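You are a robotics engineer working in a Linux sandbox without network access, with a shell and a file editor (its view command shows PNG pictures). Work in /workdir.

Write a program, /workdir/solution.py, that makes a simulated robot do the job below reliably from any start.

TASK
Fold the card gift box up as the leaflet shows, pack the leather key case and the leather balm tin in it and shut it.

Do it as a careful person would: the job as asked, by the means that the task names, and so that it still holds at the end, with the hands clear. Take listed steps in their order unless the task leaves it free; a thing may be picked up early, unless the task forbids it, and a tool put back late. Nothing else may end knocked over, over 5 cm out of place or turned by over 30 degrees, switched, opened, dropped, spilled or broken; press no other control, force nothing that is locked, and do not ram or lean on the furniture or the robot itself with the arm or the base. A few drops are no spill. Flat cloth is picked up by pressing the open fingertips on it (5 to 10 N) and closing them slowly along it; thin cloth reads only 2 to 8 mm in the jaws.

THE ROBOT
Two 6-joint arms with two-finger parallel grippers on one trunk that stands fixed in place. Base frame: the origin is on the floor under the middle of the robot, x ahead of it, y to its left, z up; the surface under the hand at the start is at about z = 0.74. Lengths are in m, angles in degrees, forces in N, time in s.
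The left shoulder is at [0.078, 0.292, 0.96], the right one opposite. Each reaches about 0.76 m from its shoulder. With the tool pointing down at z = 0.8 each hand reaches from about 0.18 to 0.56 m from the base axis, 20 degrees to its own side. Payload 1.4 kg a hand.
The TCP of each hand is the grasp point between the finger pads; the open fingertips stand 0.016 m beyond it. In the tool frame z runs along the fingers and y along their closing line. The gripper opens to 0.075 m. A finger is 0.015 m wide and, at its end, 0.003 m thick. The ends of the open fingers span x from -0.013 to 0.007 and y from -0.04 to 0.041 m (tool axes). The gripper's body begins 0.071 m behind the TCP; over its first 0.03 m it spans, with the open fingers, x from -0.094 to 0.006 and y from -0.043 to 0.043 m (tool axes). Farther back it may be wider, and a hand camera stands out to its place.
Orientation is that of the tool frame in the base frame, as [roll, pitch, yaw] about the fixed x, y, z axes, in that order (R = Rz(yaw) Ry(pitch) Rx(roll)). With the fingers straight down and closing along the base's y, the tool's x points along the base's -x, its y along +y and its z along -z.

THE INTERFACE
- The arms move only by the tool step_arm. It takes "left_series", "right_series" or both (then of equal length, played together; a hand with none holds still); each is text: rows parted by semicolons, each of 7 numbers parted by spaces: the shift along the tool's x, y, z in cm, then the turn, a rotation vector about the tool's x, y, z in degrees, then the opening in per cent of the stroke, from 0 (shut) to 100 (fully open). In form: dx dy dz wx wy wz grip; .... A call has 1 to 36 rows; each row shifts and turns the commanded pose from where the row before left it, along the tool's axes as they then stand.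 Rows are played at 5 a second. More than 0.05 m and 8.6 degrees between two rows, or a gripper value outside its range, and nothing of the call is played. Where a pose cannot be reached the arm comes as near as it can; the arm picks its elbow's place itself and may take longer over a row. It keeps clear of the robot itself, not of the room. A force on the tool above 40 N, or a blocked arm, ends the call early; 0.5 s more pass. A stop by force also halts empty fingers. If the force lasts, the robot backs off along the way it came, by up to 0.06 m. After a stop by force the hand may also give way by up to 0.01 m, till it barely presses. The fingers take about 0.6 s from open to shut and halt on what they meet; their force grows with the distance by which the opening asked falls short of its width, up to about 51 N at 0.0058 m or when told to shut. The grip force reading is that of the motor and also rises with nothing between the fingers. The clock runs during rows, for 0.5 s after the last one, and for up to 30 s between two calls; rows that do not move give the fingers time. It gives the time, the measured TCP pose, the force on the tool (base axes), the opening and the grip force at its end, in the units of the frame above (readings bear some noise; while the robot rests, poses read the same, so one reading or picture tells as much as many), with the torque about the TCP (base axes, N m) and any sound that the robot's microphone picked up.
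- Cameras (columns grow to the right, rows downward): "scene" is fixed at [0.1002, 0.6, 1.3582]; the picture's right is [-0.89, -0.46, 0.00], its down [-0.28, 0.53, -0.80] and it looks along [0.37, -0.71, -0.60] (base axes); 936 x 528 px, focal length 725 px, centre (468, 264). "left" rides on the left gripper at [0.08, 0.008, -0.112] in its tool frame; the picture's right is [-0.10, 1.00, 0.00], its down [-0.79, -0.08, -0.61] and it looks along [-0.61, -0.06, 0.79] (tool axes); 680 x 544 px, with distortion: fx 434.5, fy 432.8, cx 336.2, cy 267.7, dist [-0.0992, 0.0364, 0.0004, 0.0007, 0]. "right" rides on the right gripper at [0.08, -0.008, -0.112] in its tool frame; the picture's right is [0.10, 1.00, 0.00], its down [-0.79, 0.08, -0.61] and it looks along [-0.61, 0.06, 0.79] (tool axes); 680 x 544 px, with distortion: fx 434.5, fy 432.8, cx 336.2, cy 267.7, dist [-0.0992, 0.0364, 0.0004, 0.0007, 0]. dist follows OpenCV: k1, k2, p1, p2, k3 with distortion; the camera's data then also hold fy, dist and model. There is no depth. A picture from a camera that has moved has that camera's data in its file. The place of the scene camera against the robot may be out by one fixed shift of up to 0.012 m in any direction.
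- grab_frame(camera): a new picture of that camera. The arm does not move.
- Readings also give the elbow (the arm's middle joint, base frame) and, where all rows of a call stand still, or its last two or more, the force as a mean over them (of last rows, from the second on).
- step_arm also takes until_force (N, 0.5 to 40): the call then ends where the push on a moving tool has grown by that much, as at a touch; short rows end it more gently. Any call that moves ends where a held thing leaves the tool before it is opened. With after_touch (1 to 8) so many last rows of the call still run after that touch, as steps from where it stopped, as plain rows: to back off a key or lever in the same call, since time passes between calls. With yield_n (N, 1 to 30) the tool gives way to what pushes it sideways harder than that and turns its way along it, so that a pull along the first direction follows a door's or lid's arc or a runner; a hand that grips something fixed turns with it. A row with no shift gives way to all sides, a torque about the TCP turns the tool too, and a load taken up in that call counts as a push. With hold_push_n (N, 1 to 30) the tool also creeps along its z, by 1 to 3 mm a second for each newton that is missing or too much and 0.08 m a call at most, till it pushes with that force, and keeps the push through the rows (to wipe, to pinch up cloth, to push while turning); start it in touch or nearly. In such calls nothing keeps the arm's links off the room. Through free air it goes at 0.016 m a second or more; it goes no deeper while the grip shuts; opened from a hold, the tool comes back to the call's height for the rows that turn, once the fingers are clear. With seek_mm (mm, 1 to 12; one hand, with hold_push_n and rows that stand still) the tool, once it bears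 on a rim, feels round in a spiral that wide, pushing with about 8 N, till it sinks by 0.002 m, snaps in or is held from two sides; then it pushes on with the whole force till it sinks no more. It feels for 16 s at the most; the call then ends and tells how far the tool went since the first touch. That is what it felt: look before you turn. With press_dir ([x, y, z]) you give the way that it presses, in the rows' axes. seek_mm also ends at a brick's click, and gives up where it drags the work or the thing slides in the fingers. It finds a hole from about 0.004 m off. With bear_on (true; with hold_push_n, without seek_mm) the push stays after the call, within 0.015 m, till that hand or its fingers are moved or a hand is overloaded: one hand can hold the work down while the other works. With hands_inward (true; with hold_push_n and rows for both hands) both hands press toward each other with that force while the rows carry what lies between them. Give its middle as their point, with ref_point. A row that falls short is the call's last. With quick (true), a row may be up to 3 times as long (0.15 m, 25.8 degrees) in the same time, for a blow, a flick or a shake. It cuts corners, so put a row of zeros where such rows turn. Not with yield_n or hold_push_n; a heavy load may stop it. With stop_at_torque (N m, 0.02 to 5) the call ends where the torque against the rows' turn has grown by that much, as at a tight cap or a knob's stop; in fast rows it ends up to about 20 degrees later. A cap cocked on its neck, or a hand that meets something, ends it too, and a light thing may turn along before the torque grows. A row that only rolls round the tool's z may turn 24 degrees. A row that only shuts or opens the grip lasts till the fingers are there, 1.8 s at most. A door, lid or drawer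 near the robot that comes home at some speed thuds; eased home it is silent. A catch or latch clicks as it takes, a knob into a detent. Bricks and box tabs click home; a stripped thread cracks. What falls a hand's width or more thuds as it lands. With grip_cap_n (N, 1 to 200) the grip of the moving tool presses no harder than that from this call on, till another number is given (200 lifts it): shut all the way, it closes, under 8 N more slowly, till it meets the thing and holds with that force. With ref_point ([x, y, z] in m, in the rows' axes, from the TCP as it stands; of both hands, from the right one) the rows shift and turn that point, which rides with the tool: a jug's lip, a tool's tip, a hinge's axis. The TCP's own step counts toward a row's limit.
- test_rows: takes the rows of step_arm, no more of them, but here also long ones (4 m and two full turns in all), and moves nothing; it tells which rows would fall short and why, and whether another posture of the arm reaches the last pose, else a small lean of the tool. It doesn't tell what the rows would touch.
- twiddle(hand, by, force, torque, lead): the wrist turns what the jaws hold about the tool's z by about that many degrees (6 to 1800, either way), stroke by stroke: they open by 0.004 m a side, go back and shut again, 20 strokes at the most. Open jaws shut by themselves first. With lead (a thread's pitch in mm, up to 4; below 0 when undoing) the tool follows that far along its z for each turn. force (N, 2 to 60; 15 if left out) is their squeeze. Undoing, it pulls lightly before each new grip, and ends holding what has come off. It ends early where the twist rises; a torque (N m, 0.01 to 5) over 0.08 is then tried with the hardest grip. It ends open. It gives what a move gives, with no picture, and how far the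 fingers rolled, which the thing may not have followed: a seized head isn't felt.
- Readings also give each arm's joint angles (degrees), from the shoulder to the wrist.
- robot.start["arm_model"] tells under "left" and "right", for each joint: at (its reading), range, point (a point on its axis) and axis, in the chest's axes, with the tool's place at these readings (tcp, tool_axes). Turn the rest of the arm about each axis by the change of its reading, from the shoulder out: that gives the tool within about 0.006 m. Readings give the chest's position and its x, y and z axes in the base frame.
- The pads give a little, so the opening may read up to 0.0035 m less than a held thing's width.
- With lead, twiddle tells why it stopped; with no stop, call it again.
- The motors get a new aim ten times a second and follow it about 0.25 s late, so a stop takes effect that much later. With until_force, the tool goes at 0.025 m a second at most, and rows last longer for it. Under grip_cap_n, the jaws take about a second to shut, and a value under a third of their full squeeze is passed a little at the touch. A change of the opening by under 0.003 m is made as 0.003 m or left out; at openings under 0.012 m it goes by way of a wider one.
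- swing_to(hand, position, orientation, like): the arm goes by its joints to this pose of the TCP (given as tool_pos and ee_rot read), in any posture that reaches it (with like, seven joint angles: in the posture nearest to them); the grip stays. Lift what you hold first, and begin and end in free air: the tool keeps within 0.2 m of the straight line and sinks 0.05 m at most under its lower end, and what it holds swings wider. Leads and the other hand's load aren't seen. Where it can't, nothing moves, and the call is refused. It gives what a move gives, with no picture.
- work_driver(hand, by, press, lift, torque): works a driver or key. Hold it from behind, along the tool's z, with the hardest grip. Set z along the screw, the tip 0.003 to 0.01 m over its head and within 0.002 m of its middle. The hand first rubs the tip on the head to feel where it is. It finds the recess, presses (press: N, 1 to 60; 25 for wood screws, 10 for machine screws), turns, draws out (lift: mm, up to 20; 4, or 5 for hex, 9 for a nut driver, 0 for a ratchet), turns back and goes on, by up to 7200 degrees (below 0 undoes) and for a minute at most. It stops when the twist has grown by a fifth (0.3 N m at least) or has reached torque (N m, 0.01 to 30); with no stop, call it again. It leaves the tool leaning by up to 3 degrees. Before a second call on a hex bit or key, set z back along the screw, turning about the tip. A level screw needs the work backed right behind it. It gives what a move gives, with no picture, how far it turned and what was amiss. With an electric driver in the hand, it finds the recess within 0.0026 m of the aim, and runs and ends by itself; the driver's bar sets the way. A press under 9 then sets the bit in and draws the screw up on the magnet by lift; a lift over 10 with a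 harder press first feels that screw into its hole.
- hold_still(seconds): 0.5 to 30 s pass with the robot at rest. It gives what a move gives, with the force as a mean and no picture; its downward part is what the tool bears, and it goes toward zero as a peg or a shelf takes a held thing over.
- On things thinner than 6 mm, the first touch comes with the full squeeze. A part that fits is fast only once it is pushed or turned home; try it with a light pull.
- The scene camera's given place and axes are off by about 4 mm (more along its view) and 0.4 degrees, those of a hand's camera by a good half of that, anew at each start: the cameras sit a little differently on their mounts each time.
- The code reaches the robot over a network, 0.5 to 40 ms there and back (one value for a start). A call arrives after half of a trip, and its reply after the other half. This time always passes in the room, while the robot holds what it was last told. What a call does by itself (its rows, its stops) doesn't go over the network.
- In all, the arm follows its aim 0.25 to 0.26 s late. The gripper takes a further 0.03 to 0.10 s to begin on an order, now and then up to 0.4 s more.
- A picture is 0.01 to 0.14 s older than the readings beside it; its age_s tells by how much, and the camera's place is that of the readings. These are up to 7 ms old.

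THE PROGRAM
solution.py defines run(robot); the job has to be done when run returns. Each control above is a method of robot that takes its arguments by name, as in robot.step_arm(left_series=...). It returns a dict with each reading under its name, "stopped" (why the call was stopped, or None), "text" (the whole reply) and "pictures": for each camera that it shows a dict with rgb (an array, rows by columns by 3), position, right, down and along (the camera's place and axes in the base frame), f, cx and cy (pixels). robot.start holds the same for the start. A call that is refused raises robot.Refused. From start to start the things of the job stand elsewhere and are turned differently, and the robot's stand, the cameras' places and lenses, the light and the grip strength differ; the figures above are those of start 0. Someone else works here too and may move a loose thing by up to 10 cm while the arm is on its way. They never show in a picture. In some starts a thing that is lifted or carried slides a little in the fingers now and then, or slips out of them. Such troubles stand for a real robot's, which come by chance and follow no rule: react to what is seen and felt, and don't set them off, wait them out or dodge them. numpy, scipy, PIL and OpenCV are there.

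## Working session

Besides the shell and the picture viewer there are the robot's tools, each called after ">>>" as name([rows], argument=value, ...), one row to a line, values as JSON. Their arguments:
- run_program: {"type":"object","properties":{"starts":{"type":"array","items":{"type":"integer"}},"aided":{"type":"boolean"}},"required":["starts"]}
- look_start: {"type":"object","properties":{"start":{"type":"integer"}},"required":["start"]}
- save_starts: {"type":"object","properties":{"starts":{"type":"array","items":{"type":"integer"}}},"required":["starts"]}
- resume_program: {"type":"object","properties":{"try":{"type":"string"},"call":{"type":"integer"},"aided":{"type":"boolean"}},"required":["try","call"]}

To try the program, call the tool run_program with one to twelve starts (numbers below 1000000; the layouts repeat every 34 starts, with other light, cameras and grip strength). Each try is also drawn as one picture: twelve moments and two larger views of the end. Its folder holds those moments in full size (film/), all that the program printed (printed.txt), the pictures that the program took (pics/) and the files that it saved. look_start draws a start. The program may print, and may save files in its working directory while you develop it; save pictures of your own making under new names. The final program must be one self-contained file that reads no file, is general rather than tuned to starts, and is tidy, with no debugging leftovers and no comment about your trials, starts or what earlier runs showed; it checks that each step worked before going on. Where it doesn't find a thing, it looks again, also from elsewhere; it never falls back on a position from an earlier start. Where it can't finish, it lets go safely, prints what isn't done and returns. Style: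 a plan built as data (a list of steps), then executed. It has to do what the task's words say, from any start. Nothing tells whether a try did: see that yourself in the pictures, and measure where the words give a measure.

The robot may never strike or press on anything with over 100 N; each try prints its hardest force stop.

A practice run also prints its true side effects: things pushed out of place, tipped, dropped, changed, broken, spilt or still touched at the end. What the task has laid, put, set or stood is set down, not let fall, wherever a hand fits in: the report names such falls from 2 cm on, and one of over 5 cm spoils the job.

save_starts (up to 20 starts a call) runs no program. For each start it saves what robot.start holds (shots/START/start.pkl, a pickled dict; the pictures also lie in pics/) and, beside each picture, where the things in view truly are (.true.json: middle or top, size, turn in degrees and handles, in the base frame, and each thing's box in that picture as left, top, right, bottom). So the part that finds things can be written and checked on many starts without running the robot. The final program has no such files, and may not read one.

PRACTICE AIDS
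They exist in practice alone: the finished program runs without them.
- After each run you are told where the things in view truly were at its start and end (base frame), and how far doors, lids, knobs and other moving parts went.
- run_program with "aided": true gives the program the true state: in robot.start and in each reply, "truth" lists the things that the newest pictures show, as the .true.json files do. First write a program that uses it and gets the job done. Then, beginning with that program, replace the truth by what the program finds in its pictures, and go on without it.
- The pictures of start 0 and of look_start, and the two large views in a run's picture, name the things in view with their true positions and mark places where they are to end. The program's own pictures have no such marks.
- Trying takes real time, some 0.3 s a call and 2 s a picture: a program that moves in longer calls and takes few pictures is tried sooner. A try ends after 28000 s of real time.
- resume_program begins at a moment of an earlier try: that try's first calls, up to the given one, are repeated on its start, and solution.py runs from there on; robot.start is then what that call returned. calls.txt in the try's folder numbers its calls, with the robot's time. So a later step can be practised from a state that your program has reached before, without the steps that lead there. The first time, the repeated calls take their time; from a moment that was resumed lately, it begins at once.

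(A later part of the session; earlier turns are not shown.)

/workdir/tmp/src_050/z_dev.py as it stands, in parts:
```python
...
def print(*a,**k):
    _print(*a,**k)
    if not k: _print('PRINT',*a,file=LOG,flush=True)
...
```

```bash
cd /workdir; for s in 1 20 3 31; do python3 dev/brief.py 050_start$s "roll the front" "raise the back" | grep -v 'chose\|look\|withdraw\|unpin\|PRINT\|pin:\|roll_front' | cut -c1-125 | head -19; done
```

```text
== 050_start1
STEP roll the front wall over the ears call 190 t=450 04:07:28
 194 roll_over:7 L[2 -89 76] a[0 -2 -1] F[3 -3 0] g60.0/0 | 404 -31 180 fr=90 to=5 in=4 s-=86 fe-=90 
 195 roll_over:13 L[3 -53 35] a[-1 2 9] F[1 0 3] g45.2/1 | 404 -31 180 fr=87 to=95 in=12 s+=90 s-=90 
 196 roll_over:13 L[2 -52 30] a[0 4 1] F[2 -5 6] g39.5/0 | 404 -31 180 to=98 in=24 
 197 roll_over:13 L[2 -54 19] a[0 2 -4] F[2 -4 6] g32.3/1 | 404 -31 180 in=49 
 198 roll_over:19 L[0 -62 14] a[2 -1 -6] F[-3 2 3] g13.3/11 | 404 -31 180 fr=89 to=72 in=102 
 199 draw_down:6 L[0 -64 14] a[2 1 -6] F[1 -1 4] g8.7/24 | 404 -31 180 in=108 
 TEXT 200 heard: click, click
 200 draw_down:9 L[4 -67 6] a[-3 3 2] F[0 0 28] g8.7/24 | 404 -31 180 to=80 in=100 
 201 draw_down:10 L[4 -66 2] a[-2 3 7] F[0 0 9] g14.1/0 | 404 -31 180 
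 202 draw_down:13 L[3 -65 3] a[-1 1 5] F[-1 1 0] g8.7/28 | 404 -31 180 
 203 draw_down:14 L[1 -64 83] a[1 0 0] F[-4 4 -2] g29.6/0 | 404 -31 180 in=98 
STEP press its tabs home call 207 t=502 04:09:21
 208 lock_front:6 L[0 -65 65] a[0 0 3] F[0 0 1] g0.0/45 | 404 -31 180 
 212 lock_front:8 L[-2 -65 99] a[2 0 -3] F[-9 7 -1] g0.0/44 | 404 -31 180 to=84 in=95 
== 050_start20
STEP roll the front wall over the ears call 186 t=431 04:06:56
 190 roll_over:7 L[3 -91 76] a[-1 0 -1] F[2 -3 1] g59.7/0 | 383 -30 180 fr=90 to=4 in=4 s-=86 fe-=90 
 191 roll_over:13 L[5 -54 35] a[-3 3 8] F[2 -1 3] g45.1/1 | 383 -30 180 fr=87 to=92 in=12 s+=90 fe+=91 s-=89 
 192 roll_over:13 L[5 -53 29] a[-3 4 2] F[3 -2 5] g39.7/3 | 383 -30 180 to=97 in=24 
 193 roll_over:13 L[4 -55 17] a[-2 3 -3] F[3 -3 4] g33.2/1 | 383 -30 180 in=48 
 STOP 194 stopped in row 21 (left hand): the held thing left the tool
 195 roll_over:19 L[4 -64 12] a[-2 1 -5] F[1 -2 3] g11.3/8 | 383 -30 180 fr=90 to=70 in=106 
 196 draw_down:6 L[4 -65 12] a[-2 2 -5] F[0 -1 3] g8.6/32 | 383 -30 180 to=72 in=109 
 197 draw_down:9 L[8 -69 6] a[-6 4 3] F[0 1 28] g8.6/32 | 383 -30 180 to=74 in=106 
 198 draw_down:10 L[9 -68 0] a[-7 3 8] F[-1 1 8] g13.8/0 | 383 -30 180 to=79 in=101 
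 199 draw_down:5 L[3 -64 27] a[0 0 1] F[-1 1 -2] g13.8/0 | 383 -30 180 
 200 draw_down:6 L[3 -65 27] a[-1 1 0] F[0 -1 0] g8.9/30 | 383 -30 180 
 STOP 201 stopped in row 17 (left hand): the arm was blocked
 TEXT 201 heard: click, click
 201 draw_down:9 L[4 -66 26] a[0 0 0] F[2 -1 36] g8.9/30 | 383 -30 180 to=80 
STEP press its tabs home call 211 t=500 04:09:34
 212 lock_front:6 L[2 -66 66] a[-2 0 1] F[0 0 1] g0.0/46 | 383 -30 180 
 216 lock_front:8 L[-1 -66 98] a[1 0 -2] F[2 -1 -2] g0.0/46 | 383 -30 180 to=83 in=96 
== 050_start3
STEP roll the front wall over the ears call 196 t=466 04:07:51
 200 roll_over:7 L[0 -88 78] a[0 -2 -2] F[1 -4 0] g59.7/0 | 405 -29 181 fr=90 to=5 in=4 fe-=90 
 201 roll_over:13 L[2 -52 39] a[-1 2 5] F[2 -1 5] g45.0/1 | 405 -29 180 fr=88 to=88 in=13 s+=89 fe+=93 s-=89 fe-=93 
 202 roll_over:13 L[2 -50 31] a[-1 3 -1] F[2 -3 6] g42.0/0 | 405 -29 180 to=98 in=18 
 203 roll_over:13 L[1 -54 22] a[-1 2 -8] F[2 -2 5] g31.5/1 | 405 -29 180 fr=90 in=44 fe-=91 
 204 roll_over:19 L[1 -61 17] a[0 -1 -9] F[-2 0 4] g14.4/19 | 405 -29 180 to=74 in=97 fe+=90 
 205 draw_down:6 L[1 -61 17] a[0 -1 -9] F[0 -1 4] g13.2/24 | 405 -29 180 to=72 in=101 
STEP press its tabs home call 213 t=519 04:09:34
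 214 lock_front:6 L[1 -65 68] a[-2 0 -1] F[1 -1 1] g0.0/42 | 406 -29 180 
 TEXT 217 heard: click, click
 217 lock_front:8 L[1 -64 98] a[-2 0 -2] F[3 -2 -2] g0.0/42 | 406 -29 180 to=88 in=91 
== 050_start31
STEP roll the front wall over the ears call 195 t=470 04:09:14
 200 roll_over:7 L[2 -90 77] a[0 -1 -1] F[3 -3 1] g60.1/0 | 405 -31 180 fr=90 to=4 in=4 s-=85 fe-=90 
 201 roll_over:13 L[3 -53 37] a[-1 2 7] F[3 -2 3] g45.2/1 | 405 -31 180 fr=86 to=92 in=12 s+=90 s-=89 
 202 roll_over:13 L[4 -51 27] a[-2 2 3] F[3 -2 4] g42.2/0 | 405 -31 180 fr=89 to=97 in=25 
 203 roll_over:13 L[4 -53 20] a[-2 1 -6] F[2 -2 6] g33.0/2 | 405 -31 180 in=46 
 204 roll_over:19 L[3 -61 15] a[-1 -2 -8] F[2 -2 4] g15.2/27 | 406 -31 180 to=76 in=94 
 205 draw_down:6 L[3 -61 15] a[-1 -2 -8] F[1 -2 4] g14.9/25 | 406 -31 180 
STEP press its tabs home call 213 t=523 04:10:58
 214 lock_front:6 L[2 -66 67] a[-2 1 1] F[1 0 1] g0.0/42 | 406 -30 180 
 218 lock_front:8 L[0 -64 97] a[0 -2 -1] F[9 -7 -2] g0.0/42 | 406 -30 180 
 219 lock_front:6 L[-44 -65 66] a[-1 0 2] F[4 -3 0] g0.0/42 | 406 -30 180 
 223 lock_front:8 L[-44 -67 91] a[-1 2 4] F[6 -3 -2] g0.0/42 | 406 -30 180 
 224 lock_front:6 L[46 -66 67] a[-1 0 0] F[-1 0 2] g0.0/42 | 406 -30 180 
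 225 lock_front:8 L[43 -64 97] a[2 -2 -2] F[-6 5 -2] g0.0/42 | 406 -30 180 
 231 lock_front:6 L[2 -66 65] a[-2 0 2] F[2 -1 1] g0.0/45 | 406 -30 180 
 235 lock_front:8 L[1 -65 95] a[0 -1 0] F[-7 4 -1] g0.0/45 | 406 -30 180 in=107 
 236 lock_front:6 L[-44 -68 65] a[0 2 3] F[-1 1 2] g0.0/45 | 406 -30 180 
 240 lock_front:8 L[-45 -66 95] a[0 0 1] F[13 -8 -2] g0.0/44 | 406 -30 180 
```

```bash
cd /workdir; for d in runs/050_*; do echo -n "${d#runs/050_}: "; grep -E 'draw_down:(6|9|10)|heard' $d/log.txt | sed -E 's/.*heard.*/CLICK/; s/ *[0-9]+ draw_down:6 L\[[^ ]+ [^ ]+ ([^ ]+)\].* (g[^ ]+) \|.*/(z\1 \2/; s/ *[0-9]+ draw_down:9 L\[[^ ]+ [^ ]+ ([^ ]+)\].*F\[[^ ]+ [^ ]+ ([^ ]+)\].*\| [^ ]+ [^ ]+ [^ ]+/z\1 F\2/; s/.*draw_down:10.*\| [^ ]+ [^ ]+ [^ ]+(.*)/>\1)/' | tr '\n' ' ' | tr -s ' '; echo; done; echo; for d in runs/050_*; do echo -n "${d#runs/050_}: "; grep -E 'STEP fold|prise:(17|18|19|20|21|22|23|24|25|26|27|28|29|30)|stand_up:1[5-9]|STOP' $d/log.txt | python3 -c "
import sys,re
o=''
for l in sys.stdin:
    if l.startswith('STEP'): o+=' ||'
    elif 'STOP' in l: o+=' STOP' if 'held' not in l else ' left'
    else:
        m=re.search(r'(prise|stand_up):(\d+).* g(\S+)/.*\| \S+ \S+ \S+(.*)',l);a=re.findall(r'(?:s[+-]|w[+-]|fl)=(\d+)',m[4]);o+=' %s%s:%s%s'%(m[1][0],m[2],m[3].split('.')[0],'='+a[-1] if a else '')
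print(o)"; done | head -3
```

```text
start0: (z7 g8.6/37 z2 F27 > to=76 in=103 ) (z26 g8.9/27 CLICK z25 F35 to=80 in=100 
start1: (z14 g8.7/24 CLICK z6 F28 to=80 in=100 > ) 
start10: (z7 g8.7/34 z1 F25 CLICK > to=81 in=99 ) 
start2: (z15 g9.0/24 CLICK z8 F29 to=80 in=100 > ) 
start20: (z12 g8.6/32 z6 F28 to=74 in=106 > to=79 in=101 ) (z27 g8.9/30 CLICK z26 F36 to=80 
start23: (z7 g8.8/31 CLICK z2 F26 > to=82 in=98 ) 
start24: (z10 g8.8/29 z3 F26 to=76 in=104 > to=80 in=100 ) CLICK (z28 g9.0/30 z26 F35 
start26: (z16 g8.7/25 CLICK z8 F28 to=80 in=100 > ) 
start27: (z13 g8.6/37 z6 F28 > to=77 in=103 ) (z28 g9.1/24 CLICK z27 F1 in=100 
start3: (z17 g13.2/24 CLICK 
start31: (z15 g14.9/25 
start9: (z15 g9.0/23 CLICK z4 F28 to=80 in=100 > ) 

start0:  || p24:61=27 p24:59=35 s16:2=88 || p24:62=28 p24:60=36 s16:2=87 left left STOP || p24:8 p24:55=30 p24:53=40 p24:53=45 p24:51=49 p24:52=50 p24:49=57 s16:2=89 || p24:57=32 p24:55=43 s16:2=89 || p24:55=29 p24:53=40 s16:2=88
start1:  || p24:59=28 p24:57=37 s16:1=89 || p24:62=28 p24:60=38 s16:1=89 || p24:56=32 p24:54=42 s16:2=88 || p24:53=29 p24:52=39 p24:50=45 p24:48=48 s16:1=90 || p24:56=30 p24:53=42 s16:1=90
start10:  || p24:62=28 p24:60=37 s16:2=88 || p24:63=31 p24:59=42 s16:3=86 left left || p24:56=33 p24:53=46 s16:2=89 || p24:19 p24:54=29 p24:51=39 p24:52=47 p24:49=51 s16:2=90 || p24:54=30 p24:52=40 s16:2=87
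```

```bash
cd /workdir; ls; wc -l src/*.py; ls runs | tail -20
```

```text
__pycache__
dev
pics
runs
shots
solution.py
src
start0
tmp
   109 src/a_geo.py
   286 src/b_arm.py
    87 src/c_box.py
   253 src/d_see.py
   209 src/e_find.py
   288 src/f_job.py
   157 src/g_meet.py
   706 src/h_job.py
   127 src/z_dev.py
  2222 total
049_start23
049_start24
049_start26
049_start27
049_start3
049_start9
050_start0
050_start1
050_start10
050_start2
050_start20
050_start23
050_start24
050_start26
050_start27
050_start3
050_start31
050_start9
051_start2
052_start1
```

```bash
cd /workdir; cat src/h_job.py
```

```text
# ---------------------------------------------------------------- the job

# Where the middle of the panel that the box rests on lies for a piece of work.
# x counts from the line along which work is done; inside is the least that it keeps from the table's edge.
Lie = namedtuple('Lie', 'x y yaw inside resting', defaults=['base'])
CLEAR = 45.0            # how far a hand draws back to be clear of a wall


def require(condition, complaint):
    if not condition:
        raise Failure(complaint)


class Job(Bench):

    # ------------------------------------------------------------ moving the box

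    @property
    def line(self):
        """How far ahead work is done: in good reach and short of the leaflet."""
        leaflet = carry(self.table.leaflet, [(0, LEAFLET_WIDTH / 2, 0), (0, -LEAFLET_WIDTH / 2, 0)])[:, 0].min()
        return min(400, leaflet - 175)

    def off_leaflet(self, box):
        lack = max(15 - to_leaflet(self.table, box.corners()).min(), 0)
        return box.at(pose(-lack / cos(LEAFLET_LEAN) * self.table.leaflet[:3, 0]) @ box.place)

    def lying(self, lie):
        x = max(self.line + lie.x, self.table.near + lie.inside)
        place = box_at(x, lie.y, lie.yaw) @ shift(y=-MIDDLES[lie.resting])
        return self.off_leaflet(self.box.at(place, lie.resting))

    def take_wall(self, arm, name, how):
        T = by_wall(self.box, name, how)
        self.rig.play(self.travel(arm, T @ shift(z=-CLEAR), 50).to(T, step=14).to(gap=0, rows=4), grip_cap_n=SQUEEZE)
        require(1 < arm.gap < 13, 'the %s hand has missed the wall' % arm.side)

    def carry_box(self, arm, path):
        """Slides and tips the box, which the hand holds, through the lies of a path."""
        way, held = Way(arm), inv(self.box.panels()['base']) @ arm.aim.pose
        level = abs(path[-1].panels()['base'][2, 2] - self.box.panels()['base'][2, 2]) < 0.01
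        for box in path[1:]:
            way.add(box.panels()['base'] @ held, push=-1.5 * Z * level)
        self.box = path[-1]
        self.rig.play(way.wait(2), carrying=True)

    def let_go(self, arm):
        self.rig.play(Way(arm).to(push=0 * Z, rows=2).wait(3, 45).to(arm.aim.pose @ shift(z=-CLEAR)))

    def path_to(self, lie):
        """The lies on the way to one; before a wide turn the box is drawn into good reach."""
        stops = [self.box, self.lying(lie)]
        if abs(wrap(lie.yaw - yaw_of(self.box.place))) > 60:
            stops.insert(1, self.lying(lie._replace(yaw=yaw_of(self.box.place), inside=55)))
        return [self.box] + [self.off_leaflet(box) for leg in zip(stops, stops[1:]) for box in lies_between(*leg)]

    def stretch(self, arm, grip, path):
        """Up to which lie of a path the hand can take the box, if it holds a wall so."""
        last = 0
        for k, box in enumerate(path):
            T = by_wall(box, *grip)
            clear = self.room(arm, T @ shift(z=-CLEAR)) > 4
            if self.room(arm, T) < 8 or not (clear or k):
                break
            last = k if clear else last
        return last

    def bring(self, lie, slack=25.0):
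        """Takes the box by an upright wall and moves it, in as many goes as the reach asks, till it lies so."""
        walls = ['front'] if self.box.angles['inner'] > 60 else [name for name in SIDES if self.box.angles[name] > 70]
        options = [(arm, (name, how)) for how in ways_across((0, 12, -12, 24, 36), (0, 15, -15, 35, -35))
                   for name in walls if fits_in(name, how) for arm in (self.left, self.right)]
        for _ in range(6):
            goal = self.lying(lie)
            short = (goal.middle - self.box.middle)[0] * (self.box.middle[0] < self.table.near + lie.inside)
            if lies_near(self.box, goal, slack) and short < 8:
                return
            path, last = self.path_to(lie), 0
            for option in options:
                if last < len(path) - 1 and self.stretch(*option, path) > last:
                    (arm, grip), last = option, self.stretch(*option, path)
            require(last, 'no hand reaches a wall')
            self.park(self.other(arm))
            self.take_wall(arm, *grip)
            self.carry_box(arm, path[:last + 1])
            self.let_go(arm)
            if last < len(path) - 1:
                self.inspect(arm)
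        raise Failure('the box does not get to its place')

    def stances(self, arm, spot):
        home = homeward(arm, carry(self.box.place, (*spot, 0)))
        return [(spot, home + by, dip) for dip in (0, 12, 24, 36) for by in (0, 30, -30, 60, -60, 90, -90)]

    def pin(self, arm, stances, beside, force):
        """Pins the card to the table with shut fingertips, clear of the poses that the other hand will take."""
        stance = self.choose(arm, stances, lambda stance: [standing(self.box, *stance) @ shift(z=-back)
                                                           for back in (0, 75)], beside)
        T = standing(self.box, *stance)
        self.rig.play(self.travel(arm, T @ shift(z=-75), 0).to(pose(8 * Z) @ T, step=20))
        self.rig.settle(arm, within=2)
        self.rig.play(Way(arm).to(T, rows=2).to(push=-force * Z, rows=3))

    def unpin(self, arm):
        self.rig.play(Way(arm).to(push=0 * Z, rows=3).to(arm.aim.pose @ shift(z=-75)))

    def drag(self, arm, run):
        """Slides the flat blank along under the open fingertips."""
        stances = [stance for spot in ((0, 0), (0, 90), (0, -90), (0, 180)) for stance in self.stances(arm, spot)]
        stance = self.choose(arm, sorted(stances, key=lambda stance: stance[2]), lambda stance: [
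            pose(by) @ standing(self.box, *stance) for by in (0 * run, run)])
        T = standing(self.box, *stance)
        self.park(self.other(arm))
        self.rig.play(self.travel(arm, pose(12 * Z) @ T, STROKE).to(T, rows=2).to(push=-12 * Z, rows=3)
                      .to(push=3.5 * unit(run) - 12 * Z, rows=2).by(run, step=12).wait(1))
        lack = np.clip((arm.aim.pose - arm.pose)[:3, 3] @ unit(run), 0, 35)
        self.rig.play(Way(arm).by(lack * unit(run), step=12).wait(1))
        arm.stay()
        self.rig.play(Way(arm).add(push=-8 * Z).to(push=0 * Z, rows=3).by(30 * Z))
        self.box = self.box.at(pose(run) @ self.box.place)

    # ------------------------------------------------------------ the sides, the wings and the flap

    def prise(self, arm, name, how):
        """Pins the parent with one finger and rolls the panel's edge up with the other, so that it stays a little raised."""
        def rolled(roll, gap, lift=0.0):
            T = at_crease(frame, how, roll, -back + (gap / 2 + 1) * cos(roll), (gap / 2 + 1) * sin(roll) + lift)
            pinned, push = carry(frame, (how[2], -back + 12 * (roll < 0), 0)) - T[:3, 3], -frame[:3, 1:3] @ (2, 26)
            return T, np.r_[push, np.cross(pinned, push)]

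        frame, length, angle = self.box.crease(name), length_of(name), self.box.angles[name]
        back = min(STROKE - 10 - length, 16)
        wide, above = back + length + 10, 6 + length * sin(angle)
        self.rig.play(self.travel(arm, rolled(-2.3, wide, above + 19)[0], wide).to(rolled(-2.3, wide, above)[0], step=8))
        self.rig.settle(arm)
        T, push = rolled(-2.3, wide)
        self.rig.play(Way(arm).to(T, step=4).to(push=push, rows=3).wait(2))
        for _ in range(2):
            T, push = rolled(-2.3, back + length * cos(angle))
            self.rig.play(Way(arm).to(T, 0, push, rows=3).wait(3), grip_cap_n=13)
            if arm.gap < length - 4:
                break
            back = np.clip(arm.gap - length * cos(angle), 1, 22)
            way, wide = Way(arm), min(back + length + 8, STROKE)
            for roll in steps(-2.3, 20, 4):
                T, push = rolled(roll, back * cos(roll) + np.sqrt(length**2 - (back * sin(roll))**2))
                way.add(T, 0, push)
            self.rig.play(way.wait(6))
            angle = 0.45 * (angle + 27)
            if arm.gap < length - 8:
                break
            way = Way(arm)
            for roll in (20, 20, 15, 9, 3, -2.3):
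                T, push = rolled(roll, wide)
                way.add(T, wide, push)
            self.rig.play(way.wait(1))
        self.rig.play(Way(arm).to(gap=arm.gap + 6, push=0 * Z, rows=4).by(30 * Z), grip_cap_n=SQUEEZE)
        self.box = self.box.bent({name: angle})

    def stand_up(self, arm, name, how):
        """Shuts the fingers on a raised panel: its edge stays on the outer finger while the inner one climbs it."""
        def astride(bent, lift=0.0):
            climbed = length - bite / sin(min(bent, max(angle, 65)))
            gap = (length - climbed) * cos(bent)
            return at_crease(frame, how, 0, climbed * cos(bent) + gap / 2, climbed * sin(bent) + lift), gap

        frame, length, angle = self.box.crease(name), length_of(name), self.box.angles[name]
        bite = min(length * sin(angle), 17)
        T, gap = astride(angle)
        self.rig.play(self.travel(arm, astride(angle, bite + 12)[0], min(gap + 28, STROKE)))
        self.rig.settle(arm, within=1.5)
        way = Way(arm).to(T, step=8).to(push=-8 * frame[:3, 2] * (bite < 17), rows=2).to(gap=gap, rows=2)
        for bent in steps(angle, 90, 6):
            T, gap = astride(bent)
            way.add(T, max(gap - 5, 0), -7 * frame[:3, 2])
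        self.rig.play(way.to(gap=0, rows=2).to(push=-3 * frame[:3, 2], rows=2).wait(2))
        require(1 < arm.gap < 6, 'the %s has not come up' % name)

    def overbend(self, arm, name, how, peak):
        """Holds an upright panel so far over that it springs back to where it is wanted."""
        frame, length, rest = self.box.crease(name), length_of(name), max(KEPT * peak, 87)
        grip = np.clip(carry(inv(frame), arm.pose[:3, 3])[2], length - 24, length - 8)
        way = Way(arm).to(by_faces(frame, how, 90, grip), rows=2).wait(2)
        for bent in steps(90, peak + 2, 6):
            way.add(*bending(frame, how, bent, peak, grip, length))
        self.rig.play(way.wait(2))
        self.rig.rest(5)
        way = Way(arm)
        for bent in steps(peak + 2, rest, 6):
            way.add(*bending(frame, how, bent, peak, grip, length)[:2], -2 * frame[:3, 2])
        self.rig.play(way.wait(1).to(gap=45, push=0 * Z, rows=3).to(by_faces(frame, how, rest, length + 15)))
        self.box = self.box.bent({name: KEPT * peak})

    def ways_to_fold(self, box, name):
        """The ways to set the fingers across a crease in which the inner one has the table well under it."""
        return [how for how in ways_across((10, 0, 20, -10, 30), (0,) if name.startswith('wing') else (0, 25, -25))
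                if carry(box.crease(name), (how[2], -16, 0))[0] > self.table.near + 22]

    def fold_up(self, arm, name, peak):
        """Folds a side, a wing or the flap up where the box lies."""
        def grip():
            return self.choose(arm, self.ways_to_fold(self.box, name), lambda how: folding(self.box, name, how, peak))

        heading = yaw_of(self.box.crease(name)) + grip()[0]
        self.inspect(arm, [name], heading, 6)
        if self.attempt and self.box.angles[name] > KEPT * peak - 6:
            return
        for _ in range(3):
            if self.box.angles[name] < 15:
                self.prise(arm, name, grip())
                self.inspect(arm, [name], heading, 6)
        require(self.box.angles[name] > 11, 'the edge of the %s does not lift' % name)
        how = grip()
        self.stand_up(arm, name, how)
        self.overbend(arm, name, how, peak)
        self.inspect(arm, [name], heading)
        require(self.box.angles[name] > KEPT * peak - 9, 'the %s has sprung back' % name)

    def handiest_side(self, box, peak):
        """The hand and the side that are best for each other as the blank lies, and the room that they have."""
        rooms = {(arm, name): self.roomiest(arm, self.ways_to_fold(box, name)[:18],
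                                            lambda how: folding(box, name, how, peak), enough=20)[1]
                 for arm in (self.right, self.left) for name in SIDES}
        best = max(rooms, key=lambda pair: min(rooms[pair], 20))
        return *best, rooms[best]

    def fold_first_side(self, peak):
        """Drags the blank to where a hand has room to fold one of its sides, and folds that."""
        raised = [name for name in SIDES if self.box.angles[name] > 20]
        arm, name, room = self.handiest_side(self.box, peak)
        for _ in range(0 if raised else 5):
            if room > 12:
                break
            x, y = self.box.place[:2, 3]
            line = max(self.line, self.table.near + 92)
            runs = sorted((np.array([line + dx - x, to - y, 0]) for dx in (30, 0, -30) for to in range(-200, 61, 65)), key=norm)
            boxes = (self.off_leaflet(self.box.at(pose(run) @ self.box.place)) for run in runs)
            goal = next((box for box in boxes if self.handiest_side(box, peak)[2] >= 20), None)
            require(goal, 'there is no room to fold a side')
            arm = self.handiest_side(goal, peak)[0]
            self.drag(arm, (goal.place - self.box.place)[:3, 3])
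            self.hover(arm, carry(self.box.place, (0, 30, 0)), height=180)
            if not self.look(arm, [self.box], (30, 5), {}):
                self.relocate((), arm)
            arm, name, room = self.handiest_side(self.box, peak)
        self.fold_side(arm, (raised or [name])[0], peak)

    def fold_side(self, arm, name, peak):
        self.fold_up(arm, name, peak)
        self.box = self.box.bent({'front ear' + name[-1]: -10, 'back ear' + name[-1]: -10})

    def fold_second_side(self, lie, peak):
        self.bring(lie)
        self.fold_side(self.right, min(SIDES, key=self.box.angles.get), peak)

    def fold_on_lid(self, side, name, lie, peak):
        self.bring(lie, 35)
        self.fold_up(self.rig.arms[side], name, peak)

    # ------------------------------------------------------------ the ears

    def turn_ear(self, arm, name, how, peak):
        angle, rest = self.box.angles[name], KEPT * peak
        self.rig.play(self.travel(arm, by_top_edge(self.box, name, how, angle, CLEAR), 36))
        self.rig.settle(arm)
        self.rig.play(Way(arm).to(by_top_edge(self.box, name, how, angle), step=12).to(gap=0, rows=4))
        require(1 < arm.gap < 7, 'the %s is not between the fingers' % name)
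        way = Way(arm)
        for bent in steps(angle, peak, 8):
            way.add(by_top_edge(self.box, name, how, bent))
        self.rig.play(way.wait(2))
        self.rig.rest(5)
        way = Way(arm)
        for bent in steps(peak, rest, 8):
            way.add(by_top_edge(self.box, name, how, bent))
        self.rig.play(way.to(gap=30, rows=3).to(by_top_edge(self.box, name, how, rest, CLEAR), step=15))
        self.box = self.box.bent({name: rest})

    def turn_ears(self, side, ears, lie, spots, peak):
        """One hand pins the blank at one of the spots while the other turns two ears in."""
        def poses(name, how):
            return [by_top_edge(self.box, name, how, *at) for at in ((-10, CLEAR), (50, 0), (92, CLEAR), (peak, 0))]
< truncated lines 283-446 >
...:
            way.add(behind_wall(rocked(1, back), how, (90 - back) / 4), push=0 * Z)
        self.rig.play(way.to(way.last.pose @ shift(z=-160)), Way(holder).to(push=-2 * Z, rows=4))
        self.box = level.bent({'back': BACK_RESTS})
        self.park(arm)
        self.carry_box(holder, self.path_to(then))
        self.let_go(holder)
        self.inspect(arm, ['back'], doubt=8)
        require(self.box.angles['back'] > 30, 'the back wall has not stayed up')

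    def stand(self, lie):
        self.inspect(self.left, ['back'], doubt=5)
        self.bring(lie)
        self.inspect(self.left, ['back'], doubt=5)
        require(self.box.resting == 'base', 'the box does not stand on its base')

    # ------------------------------------------------------------ the key case and the tin

    def clearance(self, name, T, gap=STROKE):
        """How far the fingertips of a hand that takes one thing stay from the other."""
        tips = np.vstack([filled(carry(T, finger)) for finger in hand_parts('left', gap)[:2]])
        return min([to_thing(other, place, tips[tips[:, 2] < TABLE + 26]).min(initial=99)
                    for other, place in self.things.items() if other != name], default=99)

    def grips_on(self, name, dips, rolls=(0,), askews=(0,)):
        """The ways to take a thing in which the fingers stay clear of the other one."""
        askews = (0, 30, -30, 60, -60, 90) if name == 'balm tin' else askews
        grips = [(askew + flip, dip, roll) for dip in dips for roll in rolls for askew in askews for flip in (0, 180)]
        return [how for how in grips if self.clearance(name, around(self.things[name], how)) > 6]

    def take(self, name, how):
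        arm, place = self.left, self.things[name]
        self.rig.play(self.travel(arm, around(place, how, 35), STROKE))
        self.rig.settle(arm, within=1.5)
        self.rig.play(Way(arm).to(around(place, how), step=10).wait(1))
        require(arm.lack < 9, 'a finger has landed on the %s' % name)
        self.rig.play(Way(arm).to(gap=0, rows=6), grip_cap_n=25)
        require(abs(arm.gap - THINGS[name].width) < 9, 'the %s is not between the fingers' % name)

    def put_aside(self, name, x):
        """Slides a thing to the left, out of the way of the box; over the other one it is lifted."""
        arm, start = self.left, self.find(name)
        if start[1, 3] > 340 and abs(start[0, 3] - self.table.near) > 45:
            return
        others = [(other, place) for other, place in self.things.items() if other != name]

        def free(place, margin):
            outline = carry(place, block(*np.outer(THINGS[name][:2], np.linspace(-0.5, 0.5, 5)), [0]))
            return all(to_thing(*other, outline).min() > margin for other in others)

        x, y = max(340, self.table.near + 55) + x, np.clip(self.table.left - 55, 345, 375)
        goals = [on_table(x + by, y, 0 if name == 'key case' else yaw_of(start)) for by in (0, 30, 60, 100, 150)]
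        goal = next((goal for goal in goals if free(goal, 18)), goals[-1])
        grips = self.grips_on(name, (0, 15, -15, 30, 40), (0, 10, -10), (0, 15, -15, 28, -28))

        def ends(option):
            (askew, dip, roll), end = option
            square = 180 * round(askew / 180) if name == 'key case' else askew
            return around(start, (askew, dip, roll)), around(goal @ turn(Z, end), (square, dip, roll))

        option = self.choose(arm, [(how, end) for how in grips for end in (0, 180, 25, -25, 155, -155)], ends)
        self.take(name, option[0])
        first, last = ends(option)
        clear = all(free(blend(start, goal @ turn(Z, 180 * round(wrap(yaw_of(start) - yaw_of(goal)) / 180)), share), 12)
                    for share in steps(0.15, 1, 0.1))
        lift = (3 if clear else 28) * Z
        self.things[name] = goal @ turn(Z, option[1])
        self.rig.play(Way(arm).by(lift, step=10).swing(pose(lift) @ last, step=20).to(last, step=10).wait(2), carrying=True)
        self.rig.play(Way(arm).to(gap=STROKE, rows=3).by(50 * Z), grip_cap_n=SQUEEZE)
        require(self.find(name)[1, 3] > 320, 'the %s has not come along' % name)

    def is_packed(self, name):
        x, y, _ = carry(inv(self.box.place), self.things[name][:3, 3])
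        return abs(x) < 65 and abs(y) < 45

    def pack(self, name, spot):
        """Lifts a thing over the wall and sets it down on a spot of the base, the key case with its length from front to back."""
        arm = self.left
        start = self.find(name)
        if self.is_packed(name):
            return
        goal = self.box.place @ shift(*spot, CARD / 2)
        grips = self.grips_on(name, (0, 10, 20, 30), askews=(0, 15, -15, 28, -28))

        def poses(option):
            how, end = option
            return [around(start, how), around(start, how, 64), around(goal, (end, *how[1:]), 62), around(goal, (end, *how[1:]))]

        option = self.choose(arm, [(how, end) for how in grips for end in (90, 270)], poses)
        self.take(name, option[0])
        _, lifted, above, down = poses(option)
        self.rig.play(Way(arm).to(lifted, step=20).swing(above, step=30), carrying=True)
        self.things[name] = goal @ turn(Z, 90)
        self.rig.settle(arm, within=1.5)
        self.rig.play(Way(arm).to(pose(5 * Z) @ down, step=15).to(down, push=-2 * Z, rows=3).wait(1), carrying=True)
        require(arm.lack < 12, 'the %s does not go in' % name)
        self.rig.play(Way(arm).to(gap=arm.gap + 10, push=0 * Z, rows=4).by(85 * Z, step=20), grip_cap_n=SQUEEZE)
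        self.find(name, CARD)
        require(self.is_packed(name), 'the %s is not in the box' % name)

    # ------------------------------------------------------------ shutting

    def on_arc(self, arm):
        """How far from the lid's hinge the fingertips are, and how far the lid under them has swung."""
        _, y, z = carry(inv(self.box.place), arm.pose[:3, 3]) - LID_HINGE
        return np.hypot(y, z), bearing(y, z) + 1.5

    def follow_lid(self, arm, radius):
        """Takes the box to have slid with the fingertips that rest on its lid. Returns how far the lid has swung."""
        _, y, z = carry(inv(self.box.place), arm.pose[:3, 3]) - LID_HINGE
        self.box = self.box.at(self.box.place @ shift(y=y + np.sqrt(max(radius**2 - z**2, 0))))
        return self.on_arc(arm)[1]

    def lowering(self, arm, degrees):
        """The hand's aim when the lid under it has swung on by so much."""
        tip = carry(self.box.place @ turn(X, degrees, LID_HINGE) @ inv(self.box.place), arm.aim.pose[:3, 3])
        return pose(tip, arm.aim.pose[:3, :3])

    def swing_lid(self, arm, how):
        outward, way = -self.box.place[:3, 1], Way(arm)
        for at in steps(BACK_RESTS, AJAR, 7):
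            push = np.interp(at, (40, 90, 150), (0, 1.5, 3.5)) * (sin(at) * outward + cos(at) * Z)
            way.add(on_lid(self.box, how, at), push=push)
        self.rig.play(way.wait(2))
        for _ in range(3):
            if self.on_arc(arm)[1] < AJAR - 3:
                self.rig.play(Way(arm).to(self.lowering(arm, min(AJAR - self.on_arc(arm)[1], 8)), rows=2).wait(1))
        require(abs(self.on_arc(arm)[1] - AJAR) < 9, 'the lid does not swing over')
        arm.stay()

    def tuck_flap(self, tucker, how, arm):
        """One hand bends the flap in behind the front wall, while the other presses the lid down till the flap is caught."""
        def lack():
            return (at_flap(self.box, how, swung, TUCKED) - tucker.pose)[:3, 3] @ -outward

        outward, (radius, swung) = -self.box.place[:3, 1], self.on_arc(arm)
        self.rig.play(Way(arm).add(push=0.6 * outward - 4 * Z),
                      Way(tucker).wait(2).to(push=0 * Z, rows=3).to(at_front(self.box, how, -68, 59, 48))
                      .to(at_front(self.box, how, -102, 66, 30)).to(at_flap(self.box, how, swung, 55, 16)))
        self.rig.settle(tucker, within=1.5)
        swung = self.follow_lid(arm, radius)
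        way = Way(tucker).to(at_flap(self.box, how, swung, 55), rows=2)
        for bent in steps(55, TUCKED, 7):
            way.add(at_flap(self.box, how, swung, bent), push=-np.interp(bent, (55, 85), (0, 5.5)) * outward)
        self.rig.play(way.wait(1), Way(arm).wait(2).to(push=2.5 * outward - 6.5 * Z, rows=6))
        for force in (8, 10, 12, 14, 16, 18):
            swung = self.follow_lid(arm, radius)
            for _ in range(2):
                if swung < 163 and lack() > 2.5:
                    self.rig.play(Way(tucker).by(-min(lack(), 8) * outward, rows=2).wait(1))
                    swung = self.follow_lid(arm, radius)
            if swung > 163:
                return radius
            require(lack() < 7, 'the flap does not bend in')
            arm.stay()
            self.rig.play(Way(arm).add(push=2.5 * outward - (force - 2) * Z)
                          .to(self.lowering(arm, 8), push=2.5 * outward - force * Z, rows=4).wait(1))
        require(self.follow_lid(arm, radius) > 161, 'the flap does not go in')
        return radius

    def shut(self):
        """One hand swings the lid over and presses it home; the other pins the box, then tucks the flap in."""
        tucker, arm = self.left, self.right
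        self.inspect(tucker, ['back', 'lid'], doubt=5)
        tuck = self.choose(tucker, ways_across((0, 10, -10, 20)), lambda how: [
            at_front(self.box, how, -62, 54, 45), at_flap(self.box, how, AJAR, 55, 16),
            at_flap(self.box, how, AJAR, TUCKED), at_front(self.box, how, -130, 110, 30)])
        how = self.choose(arm, ways_across((0, 10, -10, 20), (15, 0)), lambda how: [
            on_lid(self.box, how, BACK_RESTS, 20) @ shift(z=-100)] + [on_lid(self.box, how, at) for at in (BACK_RESTS, 90, 150, 180)])
        behind, above = on_lid(self.box, how, BACK_RESTS, 20), at_front(self.box, tuck, -62, 64, 45)
        self.rig.play(self.travel(tucker, above @ shift(z=-60), 0).to(above), self.travel(arm, behind @ shift(z=-100), 0))
        self.rig.settle(tucker)
        self.rig.play(Way(tucker).by(-10 * Z, rows=2).to(push=-16 * Z, rows=3), Way(arm).to(behind))
        self.swing_lid(arm, how)
        radius = self.tuck_flap(tucker, tuck, arm)
        swung = self.follow_lid(arm, radius)
        arm.stay()
        tucker.stay()
        self.rig.play(Way(tucker).wait(1).to(at_front(self.box, tuck, -75, 70, 25), rows=3)
                      .to(at_front(self.box, tuck, -130, 110, 30)),
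                      Way(arm).add(push=-7 * Z).wait(3).to(self.lowering(arm, 182 - swung), push=-11 * Z, rows=5).wait(2))
        self.rig.rest(5)
        self.follow_lid(arm, radius)
        self.rig.play(Way(arm).to(push=0 * Z, rows=5).by(30 * Z, step=8))
        self.box = self.box.bent({'back': 89, 'lid': 92, 'flap': 88})
        self.inspect(tucker, ['back', 'lid'], yaw_of(self.box.place))
        require(self.box.angles['back'] + self.box.angles['lid'] > 172, 'the lid has sprung open')

    # ------------------------------------------------------------ carrying out a plan

    def withdraw(self):
        """Lets go of whatever the hands hold or press, and takes them out of the way."""
        for arm in (self.right, self.left):
            try:
                for either in (arm, self.other(arm)):
                    either.stay()
                    either.trim = np.zeros(6)
                self.rig.play(Way(arm).wait(2), Way(self.other(arm)).wait(2))
                way = Way(arm).wait(3, min(arm.gap + 25, STROKE) if arm.gap > 1 else 0)
                if self.box and arm.pose[2, 3] < TABLE + self.box.top:
                    backs = np.linspace(60 + 130 * norm(arm.pose[:2, 2]), 0, 6)
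                    way.to(next((T for T in (arm.pose @ shift(z=-back) for back in backs) if self.room(arm, T) > 0), arm.pose))
                self.rig.play(way, grip_cap_n=SQUEEZE)
                self.park(arm)
            except (Failure, self.rig.robot.Refused) as trouble:
                print('While letting go: %s' % trouble)

    def carry_out(self, step):
        """Tries a step till it has worked, each time from what then shows. Tells whether it did."""
        for self.attempt in range(ATTEMPTS):
            try:
                if self.attempt and step.act is not Job.survey:
                    self.relocate(step.creases, self.left)
                step.act(self, **step.details)
                return True
            except (Failure, self.rig.robot.Refused) as trouble:
                print('Trying to %s: %s' % (step.what, trouble))
                self.withdraw()
        return False


# ---------------------------------------------------------------- the plan

# creases names those that the step may leave at any angle if it goes wrong.
Step = namedtuple('Step', 'what act details creases', defaults=[{}, ()])
ATTEMPTS = 4
FRONT_EARS, BACK_EARS = ('front ear+', 'front ear-'), ('back ear+', 'back ear-')
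ON_LID = Lie(-10, -60, 143, 92, 'back')

PLAN = [
    Step('find the blank, the leaflet and the things', Job.survey),
    Step('put the balm tin aside', Job.put_aside, dict(name='balm tin', x=0)),
    Step('put the key case aside', Job.put_aside, dict(name='key case', x=105)),
    Step('fold one side up', Job.fold_first_side, dict(peak=149), SIDES),
    Step('fold the other side up', Job.fold_second_side, dict(lie=Lie(0, -30, 137, 90), peak=149), SIDES),
    Step('turn the front ears in', Job.turn_ears, dict(
        side='left', ears=FRONT_EARS, lie=Lie(0, 75, 177, 50), spots=((0, 180), (0, 225), (0, 140)), peak=153), FRONT_EARS),
    Step('turn the back ears in', Job.turn_ears, dict(
        side='right', ears=BACK_EARS, lie=Lie(0, -75, 183, 50), spots=((0, -150), (0, -165)), peak=156), BACK_EARS),
    Step('raise the front wall', Job.raise_front, dict(lie=Lie(5, -30, 180, 60)), ('front',)),
    Step('roll the front wall over the ears', Job.roll_front, {}, ('front',)),
    Step('press its tabs home', Job.lock_front),
    Step('raise the back wall', Job.raise_back, dict(lie=Lie(0, 10, 180, 60), then=ON_LID), ('back',)),
    Step('fold the near wing', Job.fold_on_lid, dict(side='right', name='wing+', lie=ON_LID, peak=160), ('wing+',)),
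    Step('fold the far wing', Job.fold_on_lid, dict(side='right', name='wing-', lie=ON_LID, peak=160), ('wing-',)),
    Step('fold the flap', Job.fold_on_lid, dict(side='left', name='flap', lie=ON_LID, peak=104), ('flap',)),
    Step('stand the box on its base', Job.stand, dict(lie=Lie(0, 20, 180, 80)), ('back',)),
    Step('pack the key case', Job.pack, dict(name='key case', spot=(-36, 3))),
    Step('pack the balm tin', Job.pack, dict(name='balm tin', spot=(30, 3))),
    Step('shut the box', Job.shut, {}, ('back', 'lid')),
]


def run(robot):
    job = Job(robot)
    for number, step in enumerate(PLAN):
        if not job.carry_out(step):
            print('Not done: %s.' % '; '.join(later.what for later in PLAN[number:]))
            return
    job.withdraw()
    print('The box is folded, packed and shut.')
```

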